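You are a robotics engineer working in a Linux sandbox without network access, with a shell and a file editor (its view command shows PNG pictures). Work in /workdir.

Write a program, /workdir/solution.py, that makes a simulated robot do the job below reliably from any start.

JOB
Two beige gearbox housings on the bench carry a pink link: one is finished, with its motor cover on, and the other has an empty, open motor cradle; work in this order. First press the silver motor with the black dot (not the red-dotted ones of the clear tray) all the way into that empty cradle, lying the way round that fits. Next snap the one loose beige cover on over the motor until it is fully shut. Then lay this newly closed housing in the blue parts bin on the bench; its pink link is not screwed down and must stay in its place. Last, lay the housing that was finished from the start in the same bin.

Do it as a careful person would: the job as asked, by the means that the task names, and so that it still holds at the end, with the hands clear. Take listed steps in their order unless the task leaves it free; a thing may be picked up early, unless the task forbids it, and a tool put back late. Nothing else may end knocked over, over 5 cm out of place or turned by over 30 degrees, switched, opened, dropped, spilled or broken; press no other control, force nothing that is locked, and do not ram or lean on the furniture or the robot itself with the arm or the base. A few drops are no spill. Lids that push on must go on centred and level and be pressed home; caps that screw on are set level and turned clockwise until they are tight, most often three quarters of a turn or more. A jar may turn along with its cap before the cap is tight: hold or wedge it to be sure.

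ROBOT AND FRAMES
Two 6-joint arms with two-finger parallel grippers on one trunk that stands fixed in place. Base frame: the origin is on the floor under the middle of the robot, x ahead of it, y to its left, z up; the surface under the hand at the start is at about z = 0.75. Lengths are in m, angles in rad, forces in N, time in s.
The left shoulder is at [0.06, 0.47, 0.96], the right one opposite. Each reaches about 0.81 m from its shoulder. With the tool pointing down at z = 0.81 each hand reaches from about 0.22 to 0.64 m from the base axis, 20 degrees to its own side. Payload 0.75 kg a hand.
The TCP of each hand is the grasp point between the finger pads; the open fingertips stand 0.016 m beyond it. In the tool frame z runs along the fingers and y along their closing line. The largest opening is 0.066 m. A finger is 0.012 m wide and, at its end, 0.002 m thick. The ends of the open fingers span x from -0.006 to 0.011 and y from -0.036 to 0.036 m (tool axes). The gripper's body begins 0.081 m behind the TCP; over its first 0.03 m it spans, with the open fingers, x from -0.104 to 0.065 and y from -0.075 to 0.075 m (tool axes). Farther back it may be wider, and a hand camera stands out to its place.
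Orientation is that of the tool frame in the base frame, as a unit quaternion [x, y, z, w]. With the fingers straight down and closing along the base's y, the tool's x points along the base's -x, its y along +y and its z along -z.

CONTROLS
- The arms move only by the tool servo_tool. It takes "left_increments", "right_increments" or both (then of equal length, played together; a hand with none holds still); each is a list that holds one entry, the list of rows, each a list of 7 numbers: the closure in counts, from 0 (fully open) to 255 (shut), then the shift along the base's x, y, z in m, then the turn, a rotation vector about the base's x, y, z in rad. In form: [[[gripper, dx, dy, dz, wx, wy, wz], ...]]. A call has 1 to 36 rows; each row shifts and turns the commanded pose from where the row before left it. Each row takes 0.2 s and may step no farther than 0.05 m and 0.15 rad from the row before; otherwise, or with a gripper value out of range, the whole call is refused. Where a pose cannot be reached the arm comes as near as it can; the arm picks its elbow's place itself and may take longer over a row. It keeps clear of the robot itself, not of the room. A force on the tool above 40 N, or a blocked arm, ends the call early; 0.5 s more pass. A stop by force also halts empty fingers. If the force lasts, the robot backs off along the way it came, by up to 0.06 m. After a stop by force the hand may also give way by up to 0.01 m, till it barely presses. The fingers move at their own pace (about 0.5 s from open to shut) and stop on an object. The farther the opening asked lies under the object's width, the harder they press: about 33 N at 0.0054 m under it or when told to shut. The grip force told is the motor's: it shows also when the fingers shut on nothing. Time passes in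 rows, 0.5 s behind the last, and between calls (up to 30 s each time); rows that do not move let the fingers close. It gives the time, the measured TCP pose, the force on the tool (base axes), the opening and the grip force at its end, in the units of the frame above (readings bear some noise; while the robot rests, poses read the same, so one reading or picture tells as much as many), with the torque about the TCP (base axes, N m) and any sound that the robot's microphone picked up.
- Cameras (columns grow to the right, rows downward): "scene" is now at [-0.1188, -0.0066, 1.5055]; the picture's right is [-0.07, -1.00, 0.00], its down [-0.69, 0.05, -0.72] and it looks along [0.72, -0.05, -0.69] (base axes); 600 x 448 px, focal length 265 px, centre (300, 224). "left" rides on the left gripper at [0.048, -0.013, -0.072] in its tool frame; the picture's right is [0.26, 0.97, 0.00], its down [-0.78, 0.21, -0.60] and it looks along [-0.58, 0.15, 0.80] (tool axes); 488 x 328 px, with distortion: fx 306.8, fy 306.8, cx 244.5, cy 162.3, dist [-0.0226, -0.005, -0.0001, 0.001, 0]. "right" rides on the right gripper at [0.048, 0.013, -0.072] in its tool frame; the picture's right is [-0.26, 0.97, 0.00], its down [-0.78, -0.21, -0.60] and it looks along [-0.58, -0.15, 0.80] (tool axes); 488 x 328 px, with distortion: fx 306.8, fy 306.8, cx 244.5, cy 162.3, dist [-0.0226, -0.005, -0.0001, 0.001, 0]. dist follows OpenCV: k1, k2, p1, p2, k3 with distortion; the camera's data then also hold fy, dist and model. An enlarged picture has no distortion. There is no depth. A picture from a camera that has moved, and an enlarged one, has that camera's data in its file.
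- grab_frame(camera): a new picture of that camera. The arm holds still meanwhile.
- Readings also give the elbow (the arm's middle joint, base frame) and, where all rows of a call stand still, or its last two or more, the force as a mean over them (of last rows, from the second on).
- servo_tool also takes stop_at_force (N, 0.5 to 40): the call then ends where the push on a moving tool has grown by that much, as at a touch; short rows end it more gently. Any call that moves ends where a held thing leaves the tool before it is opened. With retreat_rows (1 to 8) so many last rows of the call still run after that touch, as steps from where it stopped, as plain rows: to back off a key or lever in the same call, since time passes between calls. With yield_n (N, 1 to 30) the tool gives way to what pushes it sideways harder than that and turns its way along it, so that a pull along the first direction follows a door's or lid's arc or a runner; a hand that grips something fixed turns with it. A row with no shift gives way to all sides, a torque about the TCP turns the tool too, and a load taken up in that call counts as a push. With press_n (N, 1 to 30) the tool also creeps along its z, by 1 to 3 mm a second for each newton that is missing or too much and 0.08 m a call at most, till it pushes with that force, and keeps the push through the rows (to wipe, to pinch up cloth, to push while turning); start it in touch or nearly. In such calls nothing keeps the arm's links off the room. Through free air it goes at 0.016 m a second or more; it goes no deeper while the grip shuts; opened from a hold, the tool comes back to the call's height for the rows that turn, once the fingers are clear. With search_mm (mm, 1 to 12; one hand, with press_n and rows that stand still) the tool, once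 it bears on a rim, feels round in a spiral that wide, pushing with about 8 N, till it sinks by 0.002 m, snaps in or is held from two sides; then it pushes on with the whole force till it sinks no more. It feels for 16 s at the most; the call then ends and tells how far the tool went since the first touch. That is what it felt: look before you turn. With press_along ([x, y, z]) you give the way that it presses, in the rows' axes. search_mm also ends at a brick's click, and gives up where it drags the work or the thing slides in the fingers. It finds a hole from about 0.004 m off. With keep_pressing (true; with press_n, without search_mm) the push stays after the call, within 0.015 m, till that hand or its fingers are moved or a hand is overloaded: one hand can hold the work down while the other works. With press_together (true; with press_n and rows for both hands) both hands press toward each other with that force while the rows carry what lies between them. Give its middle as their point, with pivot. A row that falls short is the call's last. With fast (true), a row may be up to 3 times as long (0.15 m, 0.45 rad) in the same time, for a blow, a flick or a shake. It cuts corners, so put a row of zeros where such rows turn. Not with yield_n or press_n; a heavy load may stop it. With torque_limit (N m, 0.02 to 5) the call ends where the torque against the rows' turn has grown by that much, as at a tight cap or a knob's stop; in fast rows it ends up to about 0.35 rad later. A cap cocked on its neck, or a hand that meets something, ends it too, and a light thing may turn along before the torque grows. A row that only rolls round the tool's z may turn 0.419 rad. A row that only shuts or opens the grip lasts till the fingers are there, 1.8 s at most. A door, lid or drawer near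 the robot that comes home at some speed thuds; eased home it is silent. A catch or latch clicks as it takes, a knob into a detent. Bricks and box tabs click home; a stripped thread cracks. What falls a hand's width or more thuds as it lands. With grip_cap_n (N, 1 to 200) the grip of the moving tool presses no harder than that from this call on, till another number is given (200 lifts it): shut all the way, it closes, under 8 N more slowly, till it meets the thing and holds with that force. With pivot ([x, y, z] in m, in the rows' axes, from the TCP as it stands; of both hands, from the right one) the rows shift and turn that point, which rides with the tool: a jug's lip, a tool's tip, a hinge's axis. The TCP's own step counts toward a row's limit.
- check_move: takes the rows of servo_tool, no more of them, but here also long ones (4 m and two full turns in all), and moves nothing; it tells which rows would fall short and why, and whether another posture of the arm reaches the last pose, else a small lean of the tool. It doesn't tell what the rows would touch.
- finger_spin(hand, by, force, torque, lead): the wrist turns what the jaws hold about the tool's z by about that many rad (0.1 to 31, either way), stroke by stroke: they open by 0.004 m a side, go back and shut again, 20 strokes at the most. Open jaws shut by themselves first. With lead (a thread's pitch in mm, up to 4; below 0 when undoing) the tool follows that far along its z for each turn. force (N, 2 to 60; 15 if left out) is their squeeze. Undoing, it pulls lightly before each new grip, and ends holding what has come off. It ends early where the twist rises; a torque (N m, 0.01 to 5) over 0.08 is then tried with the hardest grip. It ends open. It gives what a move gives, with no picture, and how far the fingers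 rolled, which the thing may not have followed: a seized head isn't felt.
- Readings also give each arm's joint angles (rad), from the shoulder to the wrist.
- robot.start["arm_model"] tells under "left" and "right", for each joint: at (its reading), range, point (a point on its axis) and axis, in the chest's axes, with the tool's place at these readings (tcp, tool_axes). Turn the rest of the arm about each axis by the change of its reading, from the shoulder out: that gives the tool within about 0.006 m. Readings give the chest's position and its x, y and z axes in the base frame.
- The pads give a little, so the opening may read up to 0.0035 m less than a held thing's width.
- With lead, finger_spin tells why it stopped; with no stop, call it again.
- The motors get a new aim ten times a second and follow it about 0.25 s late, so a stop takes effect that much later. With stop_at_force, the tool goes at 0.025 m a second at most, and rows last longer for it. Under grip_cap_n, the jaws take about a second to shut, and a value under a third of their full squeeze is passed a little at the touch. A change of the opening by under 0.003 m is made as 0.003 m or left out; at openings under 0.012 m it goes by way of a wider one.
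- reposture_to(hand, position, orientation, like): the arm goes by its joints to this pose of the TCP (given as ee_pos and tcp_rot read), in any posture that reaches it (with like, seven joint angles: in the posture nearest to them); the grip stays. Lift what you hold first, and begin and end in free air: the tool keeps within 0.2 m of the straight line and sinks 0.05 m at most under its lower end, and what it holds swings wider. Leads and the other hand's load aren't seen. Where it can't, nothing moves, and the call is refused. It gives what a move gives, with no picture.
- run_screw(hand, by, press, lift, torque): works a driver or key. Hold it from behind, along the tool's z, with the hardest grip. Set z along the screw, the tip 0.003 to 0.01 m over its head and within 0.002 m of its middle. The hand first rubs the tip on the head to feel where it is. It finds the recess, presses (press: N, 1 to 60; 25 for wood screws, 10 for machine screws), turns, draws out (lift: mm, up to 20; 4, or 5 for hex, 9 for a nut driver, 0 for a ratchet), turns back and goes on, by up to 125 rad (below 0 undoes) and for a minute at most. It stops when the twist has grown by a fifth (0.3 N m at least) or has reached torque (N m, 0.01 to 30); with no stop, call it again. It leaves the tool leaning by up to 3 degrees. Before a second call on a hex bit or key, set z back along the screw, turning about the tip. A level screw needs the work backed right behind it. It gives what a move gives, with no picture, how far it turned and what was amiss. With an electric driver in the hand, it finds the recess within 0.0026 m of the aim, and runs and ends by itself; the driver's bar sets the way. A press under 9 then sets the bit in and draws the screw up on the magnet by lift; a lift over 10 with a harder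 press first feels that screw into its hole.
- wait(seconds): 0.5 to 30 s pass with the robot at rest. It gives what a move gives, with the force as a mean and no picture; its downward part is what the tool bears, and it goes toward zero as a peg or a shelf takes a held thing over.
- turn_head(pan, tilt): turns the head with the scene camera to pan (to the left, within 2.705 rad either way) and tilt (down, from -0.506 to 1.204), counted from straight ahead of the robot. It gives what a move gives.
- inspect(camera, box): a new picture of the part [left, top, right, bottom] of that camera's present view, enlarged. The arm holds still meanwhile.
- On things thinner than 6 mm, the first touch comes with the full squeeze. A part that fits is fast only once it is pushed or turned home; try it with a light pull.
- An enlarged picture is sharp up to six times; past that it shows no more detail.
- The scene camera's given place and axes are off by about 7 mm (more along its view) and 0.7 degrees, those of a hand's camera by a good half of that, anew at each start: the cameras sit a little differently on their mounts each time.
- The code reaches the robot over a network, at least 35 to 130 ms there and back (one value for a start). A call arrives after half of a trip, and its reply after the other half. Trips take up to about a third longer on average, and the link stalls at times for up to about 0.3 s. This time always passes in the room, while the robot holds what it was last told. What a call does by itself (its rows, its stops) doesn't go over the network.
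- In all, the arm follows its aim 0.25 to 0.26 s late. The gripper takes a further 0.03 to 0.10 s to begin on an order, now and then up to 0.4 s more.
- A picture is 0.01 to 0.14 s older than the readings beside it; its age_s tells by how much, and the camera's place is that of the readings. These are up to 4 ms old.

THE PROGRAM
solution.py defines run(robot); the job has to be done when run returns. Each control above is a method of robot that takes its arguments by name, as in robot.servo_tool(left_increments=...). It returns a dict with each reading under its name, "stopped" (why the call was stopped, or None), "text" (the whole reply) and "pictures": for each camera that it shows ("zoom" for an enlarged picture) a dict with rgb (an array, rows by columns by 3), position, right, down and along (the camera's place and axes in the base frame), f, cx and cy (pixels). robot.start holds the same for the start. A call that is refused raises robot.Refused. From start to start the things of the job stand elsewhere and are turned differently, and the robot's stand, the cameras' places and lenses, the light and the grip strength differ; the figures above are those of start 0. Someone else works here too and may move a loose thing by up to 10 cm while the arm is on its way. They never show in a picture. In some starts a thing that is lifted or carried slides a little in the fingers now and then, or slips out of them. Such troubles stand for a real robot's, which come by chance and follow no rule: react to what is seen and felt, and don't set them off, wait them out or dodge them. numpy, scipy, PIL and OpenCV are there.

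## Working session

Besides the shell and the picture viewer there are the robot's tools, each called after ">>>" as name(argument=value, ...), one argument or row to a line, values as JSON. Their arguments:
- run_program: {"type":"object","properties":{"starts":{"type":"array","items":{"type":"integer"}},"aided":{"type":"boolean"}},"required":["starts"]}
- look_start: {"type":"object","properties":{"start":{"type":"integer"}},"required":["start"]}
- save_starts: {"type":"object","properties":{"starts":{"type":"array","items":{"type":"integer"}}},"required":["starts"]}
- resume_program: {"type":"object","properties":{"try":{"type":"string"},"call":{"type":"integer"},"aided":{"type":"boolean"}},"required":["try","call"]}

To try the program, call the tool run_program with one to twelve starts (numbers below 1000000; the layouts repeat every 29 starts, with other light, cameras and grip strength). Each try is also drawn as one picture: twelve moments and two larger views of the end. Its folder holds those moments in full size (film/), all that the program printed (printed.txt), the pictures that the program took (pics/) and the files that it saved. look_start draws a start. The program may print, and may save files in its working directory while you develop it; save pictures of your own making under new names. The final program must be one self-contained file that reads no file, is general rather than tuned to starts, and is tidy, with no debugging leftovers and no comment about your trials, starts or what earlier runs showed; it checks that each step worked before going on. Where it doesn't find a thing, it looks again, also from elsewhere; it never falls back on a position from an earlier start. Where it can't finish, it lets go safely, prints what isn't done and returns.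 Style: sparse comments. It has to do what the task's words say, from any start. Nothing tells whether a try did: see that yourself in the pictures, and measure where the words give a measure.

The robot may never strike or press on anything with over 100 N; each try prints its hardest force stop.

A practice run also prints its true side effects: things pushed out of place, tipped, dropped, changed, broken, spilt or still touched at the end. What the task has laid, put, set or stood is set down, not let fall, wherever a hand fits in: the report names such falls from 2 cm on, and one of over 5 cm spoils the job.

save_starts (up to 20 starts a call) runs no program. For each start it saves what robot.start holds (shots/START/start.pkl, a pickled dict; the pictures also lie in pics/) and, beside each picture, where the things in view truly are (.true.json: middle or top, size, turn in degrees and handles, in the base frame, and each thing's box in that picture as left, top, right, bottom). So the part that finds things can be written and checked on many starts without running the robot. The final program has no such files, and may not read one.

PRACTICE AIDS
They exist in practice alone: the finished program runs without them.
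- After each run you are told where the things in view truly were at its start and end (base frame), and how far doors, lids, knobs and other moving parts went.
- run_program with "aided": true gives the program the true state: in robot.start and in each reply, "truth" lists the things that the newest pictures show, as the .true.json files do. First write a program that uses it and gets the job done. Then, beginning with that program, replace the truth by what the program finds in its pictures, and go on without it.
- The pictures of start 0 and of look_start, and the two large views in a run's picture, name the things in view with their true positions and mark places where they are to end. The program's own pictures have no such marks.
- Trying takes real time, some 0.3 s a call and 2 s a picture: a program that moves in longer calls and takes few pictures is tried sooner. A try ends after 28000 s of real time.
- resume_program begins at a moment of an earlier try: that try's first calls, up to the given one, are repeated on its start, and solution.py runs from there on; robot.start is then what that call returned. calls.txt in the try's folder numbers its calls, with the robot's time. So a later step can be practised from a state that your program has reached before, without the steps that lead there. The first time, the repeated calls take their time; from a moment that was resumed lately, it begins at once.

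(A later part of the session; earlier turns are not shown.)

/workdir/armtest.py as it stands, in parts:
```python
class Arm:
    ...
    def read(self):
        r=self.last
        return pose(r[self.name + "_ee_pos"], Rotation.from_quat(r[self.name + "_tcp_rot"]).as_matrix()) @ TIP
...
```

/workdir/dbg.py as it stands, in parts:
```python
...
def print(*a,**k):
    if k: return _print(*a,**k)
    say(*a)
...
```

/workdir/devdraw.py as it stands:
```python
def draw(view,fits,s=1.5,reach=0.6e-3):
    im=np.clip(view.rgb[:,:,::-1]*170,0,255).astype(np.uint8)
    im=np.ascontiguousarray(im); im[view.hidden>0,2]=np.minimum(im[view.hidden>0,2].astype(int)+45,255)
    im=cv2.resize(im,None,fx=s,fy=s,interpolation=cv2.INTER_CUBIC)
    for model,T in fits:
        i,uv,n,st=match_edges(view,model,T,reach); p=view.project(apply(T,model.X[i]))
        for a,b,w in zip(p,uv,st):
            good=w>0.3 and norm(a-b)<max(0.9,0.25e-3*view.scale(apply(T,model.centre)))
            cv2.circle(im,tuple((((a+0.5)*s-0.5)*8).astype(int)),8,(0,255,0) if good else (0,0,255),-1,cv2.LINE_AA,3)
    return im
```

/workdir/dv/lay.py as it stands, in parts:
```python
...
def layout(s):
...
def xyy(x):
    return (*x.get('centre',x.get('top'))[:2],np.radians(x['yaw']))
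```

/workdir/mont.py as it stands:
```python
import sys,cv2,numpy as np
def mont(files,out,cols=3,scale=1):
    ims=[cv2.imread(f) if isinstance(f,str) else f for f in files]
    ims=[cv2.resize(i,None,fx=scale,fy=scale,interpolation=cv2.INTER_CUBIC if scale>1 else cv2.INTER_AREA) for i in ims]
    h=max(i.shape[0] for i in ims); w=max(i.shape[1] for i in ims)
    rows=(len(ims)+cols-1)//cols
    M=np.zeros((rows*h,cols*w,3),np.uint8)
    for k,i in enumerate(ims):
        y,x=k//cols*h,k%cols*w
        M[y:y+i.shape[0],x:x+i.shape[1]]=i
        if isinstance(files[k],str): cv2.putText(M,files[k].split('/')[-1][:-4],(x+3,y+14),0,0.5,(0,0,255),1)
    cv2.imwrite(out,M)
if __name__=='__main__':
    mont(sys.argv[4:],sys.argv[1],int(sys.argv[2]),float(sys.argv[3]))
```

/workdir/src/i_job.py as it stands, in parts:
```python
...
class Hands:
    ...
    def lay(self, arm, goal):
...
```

```bash
cd /workdir && cat src/i_job.py src/j_steps.py; echo ------; cat exp6.py; echo ------; cat dbg.py; cat lg.sh show.py cl.py
```

```text
# ---------------------------------------------------------------- handling

SLIGHT_TURNS = np.radians(np.arange(-12, 13, 4))


class Hands:
    def __init__(self, robot):
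        self.rig = Rig(robot)
        self.scout = Scout(self.rig)
        self.arms = []
        self.motor, self.cover, self.bin = new_motor(), new_cover(), Bin()
        self.fresh = new_housing("housing with the loose link", HOUSING_OPEN)
        self.finished = new_housing("finished housing", HOUSING_SHUT)
        self.loose = [self.bin, self.fresh, self.finished, self.cover, self.motor]
        self.stowed, self.keep_free = [], []

    def boxes(self, *besides):
        return [box for thing in self.loose + self.stowed if thing not in besides for box in thing.boxes()]

    def load_hull(self, arm):
        return [apply(arm.now() @ inv(arm.hold), box_corners(*arm.load.bounds))] if arm.load else []

    def sight(self, arm, thing, span=5 * MM, view=None):
        """Measures a thing that lies flat, and lets the arm learn from it."""
        wide = span > 0.01
        view = view or arm.look(apply(thing.T, thing.model.hull), span)
        view = view.without(self.load_hull(arm))
        firm = (20, 20, 2, 0.02, 0.02, 0.5) if arm in self.arms else (20, 20, 20, 0.2, 0.2, 0.5)
        found = search(view, thing.model, thing.T, span, SLIGHT_TURNS if wide else [0], firm)
        if found.score < 0.6 and wide and thing is not self.bin:
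            found = search(view, thing.model, thing.T, span, ALL_ROUND, firm)
        if found.score < 0.55 or found.count < 30 or not marked_right(view, thing, found.T):
            raise Trouble(f"the {thing.name} is not where it was")
        before = thing.seen.get(arm, thing.charted)
        if apart(found.T, thing.T)[0] > 0.01 and arm in self.arms:
            thing.put(found.T)
            before = None
        level = BENCH + BIN_FLOOR * MM * (thing in self.stowed)
        T = arm.learn(found.T, level, before, 0.3 if thing in (self.motor, self.bin) else 1)
        thing.seen[arm] = len(arm.sightings) - 1
        middle = pose(thing.model.centre)
        thing.T = pose((T @ middle)[:3, 3], rz(yaw_of(T))) @ inv(middle)
        return T

    def true_up(self, arm):
        """Looks at a housing from several sides, to learn the arm's offsets."""
        def stands(thing):
            poses = [pose(thing.T[:3, 3] + UP * 0.01, rz(yaw) @ ry(tilt) @ DOWN) @ pose((0.028, 0, -0.06))
                     for yaw in np.radians(np.arange(0, 360, 30)) for tilt in (0, 0.4, -0.25)]
            return [T for T in poses if np.all(np.array(room(arm, T, OPEN, self.boxes())) > (0.2, 0.02))]

        thing = max((self.fresh, self.finished), key=lambda t: len(stands(t)))
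        poses = stands(thing)
        if len(poses) < 4:
            return
        marks = np.array([arm.solve(T) for T in poses]) * [1, 1, 1, 1, 1, 0.15]
        chosen = [int(np.argmin(np.linalg.norm(marks - marks.mean(0), axis=1)))]
        while len(chosen) < 4:
            chosen.append(int(np.linalg.norm(marks[:, None] - marks[chosen], axis=2).min(1).argmax()))
        arm.spread(OPEN)
        for k in sorted(chosen, key=lambda k: -marks[k, 5]):
            arm.travel(poses[k])
            self.sight(arm, thing, 0.035)
        self.arms.append(arm)

    def use(self, arm):
        for other in self.rig.arms:
            if other is not arm:
                other.park()
        return arm

    def vantage(self, arm, H, width):
        for back in ((20, 0, -45), (10, 0, -45), (0, 0, -45)):
            T = H @ pose(np.array(back) * MM)
            if T[2, 3] > H[2, 3] + 0.03 and np.all(np.array(room(arm, T, width, self.boxes())) > (0.05, 6 * MM)):
                return T
        return raised(H, 0.04)

    def spots(self, thing):
        """Free places on the bench, nearest first."""
        others = self.boxes(thing) + self.keep_free
        spots = [lying(x, y, yaw) for x in (0.29, 0.33, 0.37) for y in np.arange(-0.2, 0.21, 0.05)
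                 for yaw in np.radians(np.arange(0, 360, 30))]
        for S in sorted(spots, key=lambda S: apart(S, thing.T) @ np.array([1, 0.03])):
            skin = apply(S, thing.skin)
            if min(box.gap(skin) for box in others) > 0.025 and self.scout.chart.bare(skin, 0.02, thing.boxes()):
                yield S

    def detour(self, thing, takes, worth):
        """The best plan that brings a thing to a free spot; worth gives the cost of going on from there."""
        boxes, best, tried = self.boxes(thing), None, 0
        for S in self.spots(thing):
            plan = direct(thing, thing.T, takes, [S], boxes, boxes)
            if plan and (best is None or plan.cost < best.cost):
                plan.cost += worth(S) + 10 * apart(S, thing.T)[0]
                if plan.cost < (best.cost if best else np.inf):
                    best = plan
            tried += best is not None
            if tried > 60 or best and best.cost < 2:
                break
        return best

    def route(self, thing, goals, onto=None):
        """A plan for the next leg: straight to a goal, or by way of a free spot for a better grip."""
        boxes, there = self.boxes(thing), self.boxes(thing, onto)
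        above = 0.04 if onto else LIFTS[-1]
        takes = holds(self.arms, thing, thing.T, boxes)

        def onward(S, takes=None):
            takes = holds(self.arms, thing, S, boxes) if takes is None else takes
            return direct(thing, S, {k: c for k, c in takes.items() if not k[1].lean}, goals, there, boxes, above)

        plan = onward(thing.T, takes)
        if plan is None or plan.cost > 9:
            other = self.detour(thing, takes, lambda S: getattr(onward(S), "cost", np.inf))
            if other and (plan is None or other.cost + 5 < plan.cost):
                return other, False
        return plan, True

    def take(self, thing, planner):
        """Picks the thing up as the planner says, planning anew whenever it is seen to lie otherwise."""
        for _ in range(4):
            plan, last = planner()
            if plan is None:
                raise Trouble(f"there is no way to move the {thing.name}")
            arm, grip, planned = self.use(plan.arm), plan.grip, thing.T
            arm.spread(grip.opening)
            arm.travel(self.vantage(arm, thing.T @ grip.G, grip.opening))
            self.sight(arm, thing, 0.03)
            shift, turn = apart(planned, thing.T)
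            if shift < 0.008 and turn < 0.1 and effort(arm, thing.T @ grip.G, grip.opening, self.boxes(thing)) < np.inf:
                break
        else:
            raise Trouble(f"the {thing.name} does not stay in reach")
        thing.spurned.append((arm, grip))
        over = (thing.bounds[2][1] + 4) * MM - grip.G[2, 3]
        arm.move(raised(thing.T @ grip.G, over), within=1.5 * MM)
        self.sight(arm, thing)
        arm.settle(raised(thing.T @ grip.G, over), 1.2 * MM)
        arm.move(thing.T @ grip.G, pace=0.012, within=0.8 * MM)
        arm.squeeze(25)
        if not -4.5 * MM < arm.sense("width") - grip.width < 2 * MM:
            arm.let_go(grip.opening)
            raise Trouble(f"the fingers missed the {thing.name}")
        arm.load, arm.hold, arm.grip = thing, inv(thing.T) @ arm.now(), grip
        thing.spurned.pop()
        return plan, last

    def feel(self, arm, view=None):
        """Measures how the held thing sits in the fingers."""
        thing, here = arm.load, arm.now()
        T = here @ inv(arm.hold)
        view = view or arm.look(apply(T, thing.model.hull))
        firm = (5, 5, 3, 0.1, 0.05, 0.05)
        found = fit([view], thing.model, T, firm=firm)
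        if found.score < 0.7:
            across = T[:3, :3].T @ here[:3, 1]
            starts = [T @ pose(arm.hold[:3, 3] + d * np.cross(across, UP) - UP * h, rot(a * across)) @ pose(-arm.hold[:3, 3])
                      for d in (-0.004, 0, 0.004) for h in (0, 0.003) for a in (-0.3, -0.12, 0, 0.12, 0.3)]
            found = max([found] + [fit([view], thing.model, S, (4, 2.5, 1.5, 0.9, 0.6, 0.5), firm) for S in starts],
                        key=lambda f: f.score)
        if found.score < 0.45:
            raise Trouble(f"the {thing.name} does not sit right in the fingers")
        arm.hold = inv(found.T) @ here

    def carry(self, arm, goal):
        thing = arm.load
        path = carry_path(arm, thing, arm.hold, arm.grip.width, arm.now(), goal @ arm.hold, self.boxes(thing))
        if path is None:
            raise Trouble(f"there is no clear way for the {thing.name}")
        arm.follow(path)
        arm.settle(path[-1], 3 * MM)

    def lay(self, arm, goal):
        thing, up = arm.load, arm.now()[2, 3]
        H = goal @ arm.hold
        arm.move(shifted(H, UP * (up - H[2, 3])), within=1.5 * MM)
        arm.move(raised(H, 8 * MM), pace=0.018, within=1.2 * MM)
        arm.move(raised(H, -1.5 * MM), pace=0.005, free=False)
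        arm.let_go(arm.grip.release)
        thing.put(goal)
        arm.move(shifted(H, UP * (up - H[2, 3])), pace=0.02)

    def shift(self, thing, worth):
        """Moves a thing to the free spot that is worth most."""
        def planner():
            return self.detour(thing, holds(self.arms, thing, thing.T, self.boxes(thing)), worth), False

        self.leg(*self.take(thing, planner))

    def leg(self, plan, last):
        self.carry(plan.arm, plan.goal)
        if not last:
            self.feel(plan.arm)
            self.lay(plan.arm, plan.goal)

    def bring(self, thing, goals, onto=None):
        """Leaves the thing hanging in a hand above one of the goals."""
        for _ in range(4):
            plan, last = self.take(thing, lambda: self.route(thing, goals, onto))
            self.leg(plan, last)
            if last:
                return plan.arm, plan.goal
        raise Trouble(f"the {thing.name} does not get to its place")


# ---------------------------------------------------------------- the job

class Job(Hands):
    def prepare(self):
        for arm in self.rig.arms:
            if arm.mount is None:
                arm.calibrate()
        if self.scout.chart is None:
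            self.scout.survey(self.loose)
        for arm in self.rig.arms:
            if arm not in self.arms:
                self.true_up(self.use(arm))

    def awkwardness(self, T):
        """How hard it is to fit the motor and the cover to the housing at T."""
        boxes = self.boxes(self.fresh, self.motor, self.cover)
        return max(min([cost for (_, grip), cost in holds(self.arms, part, T @ seat, boxes).items() if not grip.lean],
                       default=np.inf) for part, seat in ((self.motor, MOTOR_SEAT), (self.cover, COVER_SEAT)))

    def line_up(self, arm, seat, height, within):
        """Brings the held part to a height over its seat, by sight."""
        part, span = arm.load, 0.025
        for _ in range(8):
            view = arm.look(apply(arm.now() @ inv(arm.hold), part.model.hull), 22 * MM)
            self.feel(arm, view)
            goal = self.sight(arm, self.fresh, span, view) @ seat
            off = inv(raised(goal, height)) @ arm.now() @ inv(arm.hold)
            print("   off", (off[:3, 3] / MM).round(2), np.degrees(rotvec(off)).round(1))
            if np.all(np.abs(off[:3, 3]) < 1.3 * within) and norm(rotvec(off)) < 0.025:
                return
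            span = 3 * MM
            if off[2, 3] > 6 * MM:
                arm.move(raised(goal, height + 1.5 * MM) @ arm.hold, pace=0.01)
            arm.settle(raised(goal, height) @ arm.hold, within[[1, 0, 2]])
        raise Trouble(f"the {part.name} does not come over its seat")

    def press(self, arm, H, width, rise):
        arm.spread(width)
        arm.move(raised(H, rise + 5 * MM), within=1 * MM)
        arm.move(raised(H, rise), pace=0.004, free=False)
        for force in range(0, 30, 3):
            arm.bear_on(H, force)
            r = self.rig.reading
            print("   push", force, (inv(H) @ arm.now())[:3, 3] / MM, arm.sense("mean force"), [l for l in r["text"].split("\n") if not l.startswith(("left", "right", "chest", "head", "time"))])
            if arm.sense("mean force")[2] > 32:
                break
        arm.bear_on(H, 0)
        arm.move(raised(H, 0.025), free=False)

    def check(self, arm, part, seat):
        view = arm.look(apply(part.T, part.model.hull), 22 * MM)
        base = self.sight(arm, self.fresh, 6 * MM, view.without([apply(part.T, part.model.hull)], 2 * MM))
        found = max((fit([view], part.model, base @ seat @ pose((0, 0, h * MM), rx(a)), (4, 2.5, 1.5, 0.9, 0.6, 0.5), (10, 10, 10, 0.2, 0.2, 0.2))
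                     for h in (0, 3, 6, 9) for a in (0, 0.15, -0.15)), key=lambda f: f.score)
        off = inv(base @ seat) @ found.T
        print("   rests", round(found.score, 2), (off[:3, 3] / MM).round(2), np.degrees(rotvec(off)).round(1), _last())
        if found.score < 0.5:
            raise SystemError("lost")
        part.T = found.T
        return off

    def mount(self, part, seat, height, top, width):
        if self.awkwardness(self.fresh.T) > 3:
            self.shift(self.fresh, self.awkwardness)
        arm, _ = self.bring(part, [self.fresh.T @ seat], self.fresh)
        self.line_up(arm, seat, height, np.array([0.8, 0.25, 0.8] if part is self.motor else [0.4, 0.4, 0.8]) * MM)
        T, H = arm.now() @ inv(arm.hold), arm.now()
        arm.let_go(arm.grip.release)
        print("   opened", (inv(H) @ arm.now())[:3, 3] / MM)
        part.put(T)
        arm.move(raised(H, 0.022), pace=0.01, within=3 * MM)
        arm.spread(0.06)
        arm.move(raised(H, 0.025) @ pose((0.008, 0, 0)))
        off = self.check(arm, part, seat)
        S = self.fresh.T @ seat @ pose((0, 0, top))
        self.press(arm, pose(S[:3, 3], rz(yaw_of(H[:3, :3] @ DOWN)) @ DOWN), width, off[2, 3] + 1 * MM)
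        arm.spread(0.06)
        arm.move(raised(H, 0.025) @ pose((0.008, 0, 0)))
        self.check(arm, part, seat)
        self.loose.remove(part)

    def seat_motor(self):
        self.mount(self.motor, MOTOR_SEAT, 11.5 * MM, 15 * MM, 6 * MM)

    def snap_cover(self):
        self.mount(self.cover, COVER_SEAT, 9 * MM, 12.5 * MM, 26 * MM)

    def recover(self):
        for arm in self.rig.arms:
            if arm.load:
                raise SystemError("holding")
        self.scout.survey(self.loose)


def run(robot):
    job = Job(robot)
    for step in (job.prepare, job.seat_motor, job.snap_cover):
        for attempt in range(3):
            try:
                step()
                break
            except Trouble as trouble:
                print(trouble)
                job.recover()
------

def _measure(self,arm,seat,tag):
    part=arm.load
    view=arm.look(apply(arm.now()@inv(arm.hold),part.model.hull),22*MM)
    self.feel(arm,view); goal=self.sight(arm,self.fresh,3*MM,view)@seat
    off=inv(goal)@arm.now()@inv(arm.hold)
    print('   ',tag,(off[:3,3]/MM).round(2),np.degrees(rotvec(off)).round(1),'housing',_ps(self.fresh.T),'hold',np.degrees(rotvec(arm.hold@inv(arm.grip.G))).round(1),'v',len(_LOG['views'])-1)
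    return goal,off
def _probe(self):
    part,seat=self.motor,MOTOR_SEAT
    arm,_=self.bring(part,[self.fresh.T@seat],self.fresh)
    s=np.sign(arm.sinking()@self.fresh.T[:3,1]); way=s*self.fresh.T[:3,1]
    print('    s',s,arm.sinking()@self.fresh.T[:3,:3])
    gate=self.fresh.T@seat@pose((0,0,9.5*MM),rx(-0.125*s))
    start=arm.swung(gate@arm.hold,-3*MM*way)
    hover=shifted(start,-arm.sinking()*5*MM)
    self.line_up(arm,inv(self.fresh.T)@hover@inv(arm.hold),0,np.array([0.7,0.9,1.2])*MM)
    goal,off=_measure(self,arm,seat,'hover')
    arm.sink(arm.now()[2,3]-start[2,3]-0.3*MM)
    goal,off=_measure(self,arm,seat,'A')
    arm.swing(way*(2*MM-s*off[1,3]))
    goal,off=_measure(self,arm,seat,'B')
    arm.sink(off[2,3]-6.8*MM)
    goal,off=_measure(self,arm,seat,'C')
    if off[2,3]+12*MM*abs(rotvec(off)[0])<9.2*MM:
        arm.swing(-way*2.5*MM); _measure(self,arm,seat,'D')
        arm.swing(way*2.5*MM); _measure(self,arm,seat,'E')
    T,H=arm.now()@inv(arm.hold),arm.now()
    arm.let_go(arm.grip.release); part.put(T)
    arm.move(raised(H,0.022),pace=0.01,within=3*MM); arm.spread(0.06)
    arm.move(raised(H,0.025)@pose((0.008,0,0)))
    off=self.check(arm,part,seat)
    S=self.fresh.T@seat@pose((0,0,15*MM))
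    self.press(arm,pose(S[:3,3],rz(yaw_of(H[:3,:3]@DOWN))@DOWN),6*MM,off[2,3]+1*MM)
    arm.spread(0.06); arm.move(raised(H,0.025)@pose((0.008,0,0)))
    self.check(arm,part,seat); self.loose.remove(part)
Job.seat_motor=_probe
------


# dev hooks
import pickle as _pk, time as _tm, traceback as _tb
np.set_printoptions(precision=2,suppress=True,linewidth=200)
_LOG={'views':[],'calls':[]}; _t0=_tm.time(); _lines=open('log.txt','w'); _rig=[None]
def say(*a):
    print('%6.1f'%(_rig[0].reading['time'] if _rig[0] else 0),*a,file=_lines,flush=True)
_print=print
def print(*a,**k):
    if k: return _print(*a,**k)
    say(*a)
def _ps(T): return '(%.1f %.1f %.1f | %.1f t%.1f)'%(*(T[:3,3]*1e3),np.degrees(yaw_of(T)),np.degrees(min(tilt_of(T),np.pi-tilt_of(T))))
_MN={id(v):k for k,v in list(globals().items()) if isinstance(v,Model)}
_vi=View.__init__
def _vinit(self,*a,**k):
    _vi(self,*a,**k); self.rec={'rgb':a[0]['rgb'],'f':self.f,'cx':self.c[0]+.5,'cy':self.c[1]+.5,'T':self.T,'white':self.white,'fits':{},'n':len(_LOG['views']),'t':_rig[0].reading['time']}; _LOG['views'].append(self.rec)
View.__init__=_vinit
_fit=fit
def fit(views,model,T,*a,**k):
    F=_fit(views,model,T,*a,**k); n=_MN.get(id(model),'tips'); r=views[0].rec['fits']
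    if n not in r or F.score>r[n][1]: r[n]=(F.T,F.score,F.count,np.packbits(views[0].hidden>0))
    return F
_call=Rig.call
def _c(self,control,**k):
    _rig[0]=self; r=_call(self,control,**k)
    _LOG['calls'].append((control,{a:b for a,b in k.items()},{a:b for a,b in r.items() if a not in('pictures','truth')},[a.aim for a in self.arms]))
    if r.get('stopped') or 'sound' in r.get('text','') or 'heard' in r.get('text',''): say('!!',r.get('stopped'),[l for l in r['text'].split('\n') if 'sound' in l or 'heard' in l])
    return r
Rig.call=_c
_ri=Rig.__init__
def _r(self,robot): self.reading=robot.start; _rig[0]=self; _ri(self,robot)
Rig.__init__=_r
def _wrap(cls,name,show):
    f=getattr(cls,name)
    def g(self,*a,**k):
        t=_tm.process_time()
        try: r=f(self,*a,**k)
        except Trouble as e: say(name,'TROUBLE',e,_last()); raise
        s=show(self,r,*a,**k)
        if s is not None: say(name,s,'cpu %.1f'%(_tm.process_time()-t) if _tm.process_time()-t>2 else '')
        return r
    setattr(cls,name,g)
def _last():
    v=_LOG['views'][-1]; return 'v%d '%v['n']+' '.join('%s %.2f/%d'%(k,x[1],x[2]) for k,x in v['fits'].items())
def _pl(p): return 'none' if p is None else '%s cost %.1f tilt %.0f lean %.1f w%.0f -> %s'%(p.arm.name,p.cost,np.degrees(np.arcsin(p.grip.G[2,0])),p.grip.lean,p.grip.width*1e3,_ps(p.goal))
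_wrap(Scout,'identify',lambda s,r,t,*a:f'{t.name} {r} {_ps(t.T) if r else ""} {_last()}')
_wrap(Hands,'sight',lambda s,r,arm,t,*a,**k:f'{arm.name} {t.name[:8]} {_ps(r)} {_last()}')
_wrap(Hands,'true_up',lambda s,r,arm:f'{arm.name} {np.degrees(arm.error[:6])} {arm.error[6:]*1e3}')
_wrap(Hands,'route',lambda s,r,t,*a:f'{t.name[:8]} {_pl(r[0])} last={r[1]}')
_wrap(Hands,'detour',lambda s,r,t,*a:f'{t.name[:8]} {_pl(r)}')
_wrap(Hands,'take',lambda s,r,t,*a:f'{t.name[:8]} width {r[0].arm.sense("width")} hold {_ps(r[0].arm.hold)}')
_wrap(Hands,'feel',lambda s,r,arm,*a:f'{(arm.hold-arm.grip.G)[:3,3]*1e3} {np.degrees(rotvec(arm.hold@inv(arm.grip.G)))} {_last()}')
_run=run
def run(robot):
    try: _run(robot)
    except Exception: say(_tb.format_exc()); _print('EXC',_tb.format_exc().strip().split('\n')[-1])
    finally: _pk.dump(_LOG,open('log.pkl','wb'))
#!/bin/bash
# lg.sh START [skip-pattern]
d=$(ls -d /workdir/runs/*_start$1 | tail -1); grep -v '^  File\|^    [a-z~^]\|^     *[~^]' $d/log.txt | cut -c1-${W:-190} | grep -v "${2:-@@@}"
import sys; sys.path.insert(0,'/workdir')
from dev import *
import glob as G
run=sorted(G.glob('/workdir/runs/*_start'+sys.argv[1]))[-1] if '_' not in sys.argv[1] else '/workdir/runs/'+sys.argv[1]
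L=pickle.load(open(run+'/log.pkl','rb')); ims=[]; raw='raw' in sys.argv; a=[x for x in sys.argv[2:] if x!='raw']; s=float(a[0])
for k in a[1:]:
  for n in (range(int(k.split('-')[0]),int(k.split('-')[1])+1) if '-' in k else [int(k)]):
    r=L['views'][n]; v=View(r,r['T'],r['white']); fits=[]
    for name,(T,sc,c,h) in r['fits'].items():
        if name in globals() and not raw: fits.append((globals()[name],T)); v.hidden=np.unpackbits(h)[:v.hidden.size].reshape(v.hidden.shape) if len(fits)==1 else v.hidden&np.unpackbits(h)[:v.hidden.size].reshape(v.hidden.shape)
    im=draw(v,fits,s); cv2.putText(im,str(n),(4,18),0,0.6,(0,255,255),2); ims.append(im)
mont(ims,'/workdir/v/a.png',min(len(ims),max(1,int(1600/ims[0].shape[1]))),1)
import sys,pickle,glob,numpy as np
sys.path.insert(0,'/workdir')
from dev import *
np.set_printoptions(precision=1,suppress=True,linewidth=200,formatter={'float':lambda x:'%5.1f'%x})
run=sorted(glob.glob('/workdir/runs/*_start'+sys.argv[1]))[-1] if '_' not in sys.argv[1] else '/workdir/runs/'+sys.argv[1]
L=pickle.load(open(run+'/log.pkl','rb')); t0,t1=map(float,sys.argv[2:4]); R=rz(np.radians(float(sys.argv[4]))) if len(sys.argv)>4 else np.eye(3); ref=None
for n,(c,k,r,aims) in enumerate(L['calls']):
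    if t0<=r['time']<=t1 and c=='servo_tool':
        nm='left' if 'left_increments' in k else 'right'; rows=k[nm+'_increments'][0]; side=SIDE[nm]
        T=pose(r[nm+'_ee_pos'],Rotation.from_quat(r[nm+'_tcp_rot']).as_matrix())@TIP; A=aims[nm=='left']
        q=np.delete(r[nm+'_joint angles'],2); J=jacobian(q,side); q=q+J.T@np.linalg.solve(J@J.T+0.3*np.eye(3),(T-forward(q,side))[:3,3])
        if ref is None: ref=T; q0=q; print(T[:3,3]*1e3,q*57.3)
        print('%.1f'%r['time'],'%2d'%len(rows),(T-ref)[:3,3]@R*1e3,'lag',(inverse(A,side)-q)[:5]*1e3,'mv',(q-q0)[:5]*1e3,'Fz%5.1f'%r[nm+'_force'][2],r['stopped'] or ''); q0=q
```

```bash
cd /workdir && ls runs | tail -8; ./lg.sh 3 'identify\|true_up\|feel' | head -120; cat dev.py | head -60
```

```text
023_start21
024_start1
024_start3
025_start1
025_start3
026_start3
027_start1
027_start3
  22.5 sight right housing  (343.6 -169.2 749.9 | -11.1 t0.1) v13 HOUSING_OPEN 0.95/289 
  28.9 sight right housing  (344.9 -168.1 751.0 | -9.8 t0.4) v14 HOUSING_OPEN 0.90/428 
  32.0 sight right housing  (346.1 -168.2 750.0 | -11.2 t0.3) v15 HOUSING_OPEN 0.93/405 
  38.4 sight right housing  (344.8 -168.1 750.1 | -10.8 t0.0) v16 HOUSING_OPEN 0.95/365 
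  52.0 sight left finished (289.6 65.9 750.0 | 27.7 t0.1) v17 HOUSING_SHUT 0.84/445 
  55.8 sight left finished (289.7 65.8 749.6 | 26.6 t0.3) v18 HOUSING_SHUT 0.97/354 
  65.5 sight left finished (290.3 64.7 749.8 | 26.3 t0.4) v19 HOUSING_SHUT 0.93/429 
  70.5 sight left finished (289.5 66.1 749.0 | 26.7 t0.6) v20 HOUSING_SHUT 0.80/478 
  70.5 detour motor right cost 9.5 tilt 14 lean -0.2 w20 -> (370.0 -50.0 750.0 | -120.0 t0.0) 
  70.5 route motor right cost 9.5 tilt 14 lean -0.2 w20 -> (370.0 -50.0 750.0 | -120.0 t0.0) last=False 
  83.5 sight right motor (430.1 -90.6 750.6 | -147.4 t0.2) v21 MOTOR 0.78/227 
  85.1 sight right motor (429.8 -90.1 751.2 | -147.6 t0.4) v22 MOTOR 0.84/278 
  93.1 take motor width 0.0187 hold (0.2 0.0 4.9 | -10.6 t18.1) 
 102.5 route motor right cost 0.8 tilt 0 lean 0.0 w20 -> (339.4 -127.4 752.1 | -10.8 t0.0) last=True 
 111.3 sight right motor (372.4 -51.3 751.8 | -120.1 t0.4) v24 MOTOR 0.89/301 
 115.7 sight right motor (371.9 -51.3 751.1 | -120.0 t0.2) v25 MOTOR 0.91/280 
 122.7 take motor width 0.0187 hold (0.3 -0.7 5.8 | 43.3 t0.3) 
 127.5     s -1.0 [-0.18 -0.34 -1.  ]
 127.5 sight right housing  (345.3 -168.0 750.2 | -10.9 t0.1) v26 MOTOR 0.92/212 HOUSING_OPEN 0.91/126 
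 127.5    off [-0.41 -0.95 14.68] [-8.2  1.3 -0.2]
 134.0 sight right housing  (344.5 -167.8 750.1 | -10.6 t0.2) v27 MOTOR 0.92/217 HOUSING_OPEN 0.91/113 
 134.0    off [ 0.06 -0.04  0.65] [ 0.2  0.3 -0.1]
 134.0 sight right housing  (344.6 -167.8 750.1 | -10.7 t0.1) v28 MOTOR 0.91/216 HOUSING_OPEN 0.88/113 
 134.0     hover [ 0.97  4.6  15.58] [ 8.2  0.3 -0.1] housing (344.6 -167.8 750.1 | -10.7 t0.0) hold [-0.4 -0.2 -0.1] v 28
 139.4 sight right housing  (344.6 -167.8 749.8 | -10.7 t0.1) v29 MOTOR 0.92/215 HOUSING_OPEN 0.90/94 
 139.4     A [-0.27  1.77 10.8 ] [ 7.5  0.6 -0. ] housing (344.6 -167.8 749.8 | -10.7 t0.0) hold [-0.2 -0.2 -0.1] v 29
 142.2 sight right housing  (344.2 -169.3 749.9 | -10.4 t0.1) v30 MOTOR 0.94/221 HOUSING_OPEN 0.90/98 
 142.2     B [ 0.71 -0.75 10.65] [ 6.1  0.4 -0.6] housing (344.2 -169.3 749.9 | -10.4 t0.0) hold [ 0.  -0.1 -0.1] v 30
 148.5 sight right housing  (342.5 -172.6 749.9 | -10.6 t0.2) v31 MOTOR 0.89/221 HOUSING_OPEN 0.84/93 
 148.5     C [ 0.66 -0.34  6.76] [ 5.4  0.2 -0.4] housing (342.6 -172.6 749.9 | -10.6 t0.0) hold [-0.   0.3  0. ] v 31
 151.3 sight right housing  (343.7 -169.0 749.9 | -10.8 t0.1) v32 MOTOR 0.89/221 HOUSING_OPEN 0.85/94 
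 151.3     D [ 0.5  -0.08  6.91] [ 6.9  0.4 -0.1] housing (343.7 -169.0 749.9 | -10.8 t0.0) hold [-0.6  0.2 -0.1] v 32
 154.1 sight right housing  (342.4 -171.2 749.9 | -10.6 t0.1) v33 MOTOR 0.86/220 HOUSING_OPEN 0.90/92 
 154.1     E [ 0.51 -0.25  6.64] [ 5.7  0.4 -0.4] housing (342.4 -171.2 749.9 | -10.6 t0.0) hold [-0.1  0.2  0. ] v 33
 158.2 sight right housing  (342.3 -171.9 750.2 | -11.2 t0.3) v34 HOUSING_OPEN 0.92/181 
 158.2    rests 0.91 [-0.2  -0.78  2.01] [-0.1  0.2 -0. ] v34 HOUSING_OPEN 0.92/181 MOTOR 0.91/301
 162.7    push 0 [-0.33  0.83 -0.61] [1.09, 0.91, 6.35] []
 164.1 !! None ['heard: snap']
 164.1    push 3 [0.   0.83 0.72] [5.41, 7.36, 10.98] ['heard: snap']
 165.4    push 6 [-0.01  0.83  0.71] [7.21, 9.46, 14.06] []
 166.8    push 9 [0.41 1.07 0.89] [1.3, 2.25, 15.9] []
 168.1    push 12 [0.52 0.89 0.89] [-0.02, 0.24, 19.02] []
 169.5    push 15 [0.54 0.94 0.94] [0.01, 0.23, 21.54] []
 170.8    push 18 [0.36 1.42 1.01] [0.42, 1.56, 25.79] []
 172.2    push 21 [0.64 0.97 1.02] [3.8, 5.9, 29.35] []
 173.6    push 24 [0.57 1.36 1.11] [6.87, 10.3, 32.63] []
 177.4 sight right housing  (341.0 -174.2 750.2 | -11.0 t0.3) v35 HOUSING_OPEN 0.94/222 
 177.4    rests 0.91 [-0.12 -0.53  0.84] [-0.1  0.3  0. ] v35 HOUSING_OPEN 0.94/222 MOTOR 0.91/280
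 177.4 detour cover left cost 4.3 tilt 14 lean 0.0 w52 -> (330.0 -50.0 750.0 | 60.0 t0.0) 
 177.4 route cover left cost 4.3 tilt 14 lean 0.0 w52 -> (330.0 -50.0 750.0 | 60.0 t0.0) last=False 
 189.4 sight left cover (418.8 43.0 749.6 | 89.4 t0.2) v36 COVER 0.96/313 
 192.6 sight left cover (418.5 43.6 749.6 | 89.4 t0.3) v37 COVER 0.92/313 
 201.3 take cover width 0.0513 hold (-0.1 -7.0 6.6 | 88.8 t14.0) 
 216.7 route cover right cost 0.4 tilt 0 lean 0.0 w52 -> (349.0 -132.6 759.9 | -11.0 t0.0) last=True 
 229.0 sight right cover (331.9 -47.4 748.9 | 60.3 t0.3) v39 COVER 0.97/313 
 230.5 sight right cover (331.5 -46.8 749.4 | 60.5 t0.6) v40 COVER 0.92/313 
 238.5 take cover width 0.0513 hold (1.5 -7.0 7.9 | -111.1 t0.3) 
 242.3 sight right housing  (341.2 -174.2 750.1 | -10.7 t0.1) v41 COVER 0.66/276 HOUSING_OPEN 0.98/70 
 242.3    off [ 0.71  0.57 14.21] [ 0.7  0.6 -0.8]
 248.9 sight right housing  (341.2 -173.6 750.3 | -10.7 t0.1) v42 COVER 0.83/274 HOUSING_OPEN 1.00/66 
 248.9    off [ 0.38 -0.6   0.72] [-0.3 -0.3 -0.2]
 257.7 sight right housing  (341.4 -174.1 750.3 | -10.7 t0.0) v43 COVER 0.77/273 HOUSING_OPEN 0.98/63 
 257.7    off [-0.35  0.64  0.54] [-0.6 -0.2  0.4]
 266.4 sight right housing  (341.4 -173.9 750.3 | -10.7 t0.0) v44 COVER 0.84/275 HOUSING_OPEN 0.95/65 
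 266.4    off [0.41 0.01 0.18] [-0.4 -0.1  0.3]
 267.6    opened [ 0.5   0.33 -0.18]
 270.4 sight right housing  (341.3 -174.0 750.2 | -10.9 t0.0) v45 HOUSING_OPEN 0.99/67 
 270.4    rests 0.91 [ 0.3  -0.1  -0.55] [0.1 0.3 0.6] v45 HOUSING_OPEN 0.99/67 COVER 0.91/313
 276.1 !! None ['heard: snap']
 277.4    push 0 [ 0.79 -0.15 -0.24] [2.7, 3.26, 6.9] []
 278.8    push 3 [ 0.63 -0.27  0.01] [4.36, 5.43, 13.88] []
 280.1    push 6 [ 0.65 -0.28  0.05] [4.58, 5.68, 16.69] []
 281.5    push 9 [ 0.65 -0.28  0.05] [4.45, 5.87, 17.89] []
 282.9    push 12 [ 1.   -0.03  0.18] [3.45, 3.98, 20.77] []
 284.2    push 15 [ 0.83 -0.16  0.33] [1.71, 2.83, 23.85] []
 285.6    push 18 [ 0.83 -0.12  0.34] [1.42, 2.53, 27.65] []
 286.9    push 21 [1.24 0.12 0.53] [3.61, 3.92, 30.59] []
 288.2 !! stopped in row 4 (right hand): the force on the tool passed its limit at 40 N (the readings are from after the stop); the commanded pose is now the measured one []
 288.2 the right arm stopped: stopped in row 4 (right hand): the force on the tool passed its limit at 40 N (the readings are from after the stop); the commanded pose is now the measured one
 343.9 Traceback (most recent call last):
<run_path>.Trouble: the right arm stopped: stopped in row 4 (right hand): the force on the tool passed its limit at 40 N (the readings are from after the stop); the commanded pose is now the

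During handling of the above exception, another exception occurred:

Traceback (most recent call last):
<run_path>.Trouble: the housing with the loose link is not to be seen

import glob,json,pickle,time,sys
for f in sorted(glob.glob('/workdir/src/*.py')): exec(compile(open(f).read(),f,'exec'))
from mont import mont
np.set_printoptions(precision=2,suppress=True,linewidth=200)
def loadpic(f):
    p=json.load(open(f[:-4]+'.json')); p['rgb']=cv2.imread(f)[:,:,::-1].copy(); return p
exec(open('/workdir/devdraw.py').read())
```

View /workdir/start0/pics/000_scene.png

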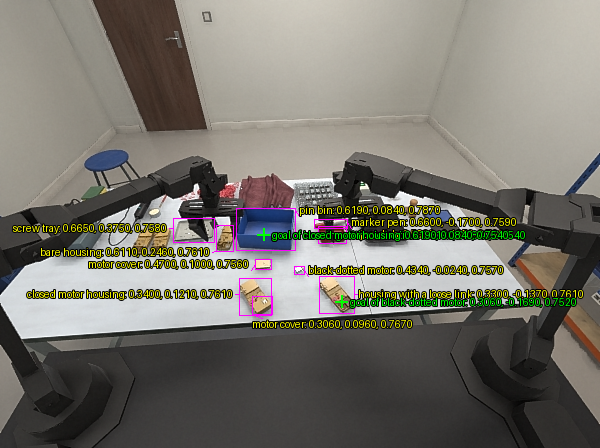

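```bash
cd /workdir && cat dv/lay.py | head -50; python3 - <<'E'
import json,glob
for s in range(29):
    f=sorted(glob.glob(f'/workdir/shots/{s}/pics/*scene.true.json'))[0]
    d=json.load(open(f))
    d=d if isinstance(d,list) else d.get('things',d)
    if s==0: print(d[0])
    o=[]
    for t in d:
        if any(k in t['name'] for k in('bin','loose','closed','black')) : o.append('%s %.0f %.0f %.0f'%(t['name'][:6],*(1e3*x for x in (t.get('middle') or t.get('top'))[:2]),t.get('turn',t.get('turn_deg',0))))
    print(s,' | '.join(o))
E
```

```text
import json,numpy as np
def layout(s):
    t=[]
    for c in ('scene','left','right'):
        t+=json.load(open(f'/workdir/shots/{s}/pics/000_{c}.true.json'))['things']
    d={}
    for x in t:
        n=x['name']
        if n=='motor cover' and x['centre'][2]>0.76: continue
        if n=='pin bin' and 'top' in x and n in d: continue
        d[n]=x
    return d
def xyy(x):
    return (*x.get('centre',x.get('top'))[:2],np.radians(x['yaw']))
{'name': 'black-dotted motor', 'centre': [0.434, -0.024, 0.757], 'size': [0.02, 0.037, 0.015], 'yaw': -151.0, 'tilt': 0, 'foot_top_z': [0.75, 0.765], 'box': [294, 266, 304, 274]}Traceback (most recent call last):
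  File "<stdin>", line 9, in <module>
TypeError: 'NoneType' object is not subscriptable
```

```bash
cd /workdir && python3 - <<'E'
exec(open('dv/lay.py').read())
for s in range(29):
    d=layout(s)
    if s==0: print({k:v for k,v in d.items() if 'bin' in k or 'link' in k or 'closed' in k}, list(d))
    print(s,' | '.join('%s %.0f %.0f %.0f'%(k[:6],xyy(v)[0]*1e3,xyy(v)[1]*1e3,v['yaw']) for k,v in d.items() if any(n in k for n in('bin','loose','closed','black','cover'))))
E
```

```text
{'motor cradle of the housing with a loose link': {'name': 'motor cradle of the housing with a loose link', 'top': [0.306, -0.169, 0.752], 'size': [0.02, 0.038], 'yaw': 120.0}, 'housing with a loose link': {'name': 'housing with a loose link', 'centre': [0.33, -0.137, 0.761], 'size': [0.057, 0.12, 0.022], 'yaw': 120.0, 'tilt': 0, 'foot_top_z': [0.75, 0.772], 'box': [208, -9, 311, 65]}, 'pin bin': {'name': 'pin bin', 'centre': [0.619, 0.084, 0.787], 'size': [0.15, 0.2, 0.075], 'yaw': -8.0, 'tilt': 0, 'foot_top_z': [0.75, 0.825], 'box': [371, 185, 497, 256]}, 'closed motor housing': {'name': 'closed motor housing', 'centre': [0.34, 0.121, 0.761], 'size': [0.057, 0.12, 0.022], 'yaw': 122.0, 'tilt': 0, 'foot_top_z': [0.75, 0.772]}} ['black-dotted motor', 'motor cradle of the housing with a loose link', 'housing with a loose link', 'pin bin', 'closed motor housing', 'motor cover', 'bare housing', 'reject dish', 'screw tray', 'marker pen']
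0 black- 434 -24 -151 | motor  306 -169 120 | housin 330 -137 120 | pin bi 619 84 -8 | closed 340 121 122 | motor  470 100 90
1 black- 249 -78 157 | motor  349 -103 1 | housin 366 -139 1 | pin bi 520 -10 90 | closed 316 220 -80 | motor  370 100 90
2 black- 374 51 -110 | motor  269 -161 163 | housin 264 -122 163 | pin bi 570 89 -87 | closed 258 227 -110 | motor  420 150 90
3 black- 428 -84 -148 | motor  339 -127 -11 | housin 348 -165 -11 | pin bi 570 -60 90 | closed 292 73 27 | motor  420 50 90
4 black- 357 87 142 | motor  336 -123 116 | housin 362 -93 116 | pin bi 575 35 11 | closed 391 292 76 | motor  420 100 90
5 black- 321 16 16 | motor  299 -184 -132 | housin 262 -172 -132 | pin bi 555 52 -169 | closed 278 245 -62 | motor  420 100 90
6 black- 231 -66 -134 | motor  279 -215 -19 | housin 282 -254 -19 | pin bi 542 18 178 | closed 342 238 96 | motor  370 50 90
7 black- 309 7 110 | motor  248 -94 54 | housin 287 -102 54 | pin bi 520 -10 90 | closed 285 276 -167 | motor  370 100 90
8 black- 290 -114 8 | motor  310 -258 130 | housin 328 -223 130 | pin bi 570 -60 90 | closed 283 198 -27 | motor  420 50 90
9 black- 449 1 86 | motor  282 -59 -160 | housin 255 -31 -160 | pin bi 572 73 174 | closed 409 352 136 | motor  420 150 90
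10 black- 284 -31 -57 | motor  237 -163 174 | housin 225 -126 174 | pin bi 520 -10 90 | closed 310 316 -145 | motor  370 100 90
11 black- 433 -57 68 | motor  394 -274 173 | housin 383 -237 173 | pin bi 571 67 176 | closed 288 271 -126 | motor  420 100 90
12 black- 282 95 47 | motor  260 -67 44 | housin 296 -83 44 | pin bi 526 79 -10 | closed 239 301 -161 | motor  370 150 90
13 black- 373 -120 -75 | motor  259 -240 128 | housin 278 -206 128 | pin bi 570 -60 90 | closed 309 141 150 | motor  420 50 90
14 black- 406 -51 -70 | motor  262 -51 18 | housin 288 -80 18 | pin bi 573 22 179 | closed 344 238 -97 | motor  420 100 90
15 black- 447 -157 -34 | motor  248 -170 77 | housin 287 -162 77 | pin bi 577 -3 5 | closed 324 194 -106 | motor  420 50 90
16 black- 268 8 -152 | motor  316 -126 27 | housin 346 -151 27 | pin bi 533 79 -105 | closed 277 187 -155 | motor  370 100 90
17 black- 361 115 -140 | motor  361 -206 -121 | housin 323 -201 -121 | pin bi 570 -10 90 | closed 360 301 151 | motor  420 100 90
18 black- 341 13 52 | motor  329 -159 -65 | housin 303 -189 -65 | pin bi 570 -60 90 | closed 322 256 3 | motor  420 50 90
19 black- 383 -65 -10 | motor  254 -139 100 | housin 287 -118 100 | pin bi 517 -6 86 | closed 257 264 160 | motor  370 50 90
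20 black- 408 42 116 | motor  250 -2 30 | housin 282 -25 30 | pin bi 570 -10 90 | closed 329 171 175 | motor  420 100 90
21 black- 280 -28 80 | motor  285 -176 171 | housin 275 -138 171 | pin bi 520 -60 90 | closed 308 105 179 | motor  370 50 90
22 black- 320 82 -92 | motor  257 -185 -169 | housin 235 -152 -169 | pin bi 520 -60 90 | closed 335 187 -100 | motor  370 50 90
23 black- 308 -14 116 | motor  228 -159 75 | housin 267 -153 75 | pin bi 520 -10 90 | closed 236 202 11 | motor  370 100 90
24 black- 330 86 -75 | motor  345 -128 173 | housin 334 -91 173 | pin bi 520 40 90 | closed 301 362 -26 | motor  370 150 90
25 black- 456 -67 -118 | motor  299 -116 58 | housin 337 -122 58 | pin bi 620 -110 90 | closed 398 65 -11 | motor  470 0 90
26 black- 442 4 -68 | motor  325 -132 99 | housin 358 -111 99 | pin bi 574 83 168 | closed 318 217 -135 | motor  420 150 90
27 black- 367 -21 -44 | motor  412 -203 -140 | housin 377 -185 -140 | pin bi 563 77 -91 | closed 400 320 95 | motor  420 150 90
28 black- 379 14 -3 | motor  323 -85 -67 | housin 296 -113 -67 | pin bi 570 -60 90 | closed 319 54 -2 | motor  420 50 90
```

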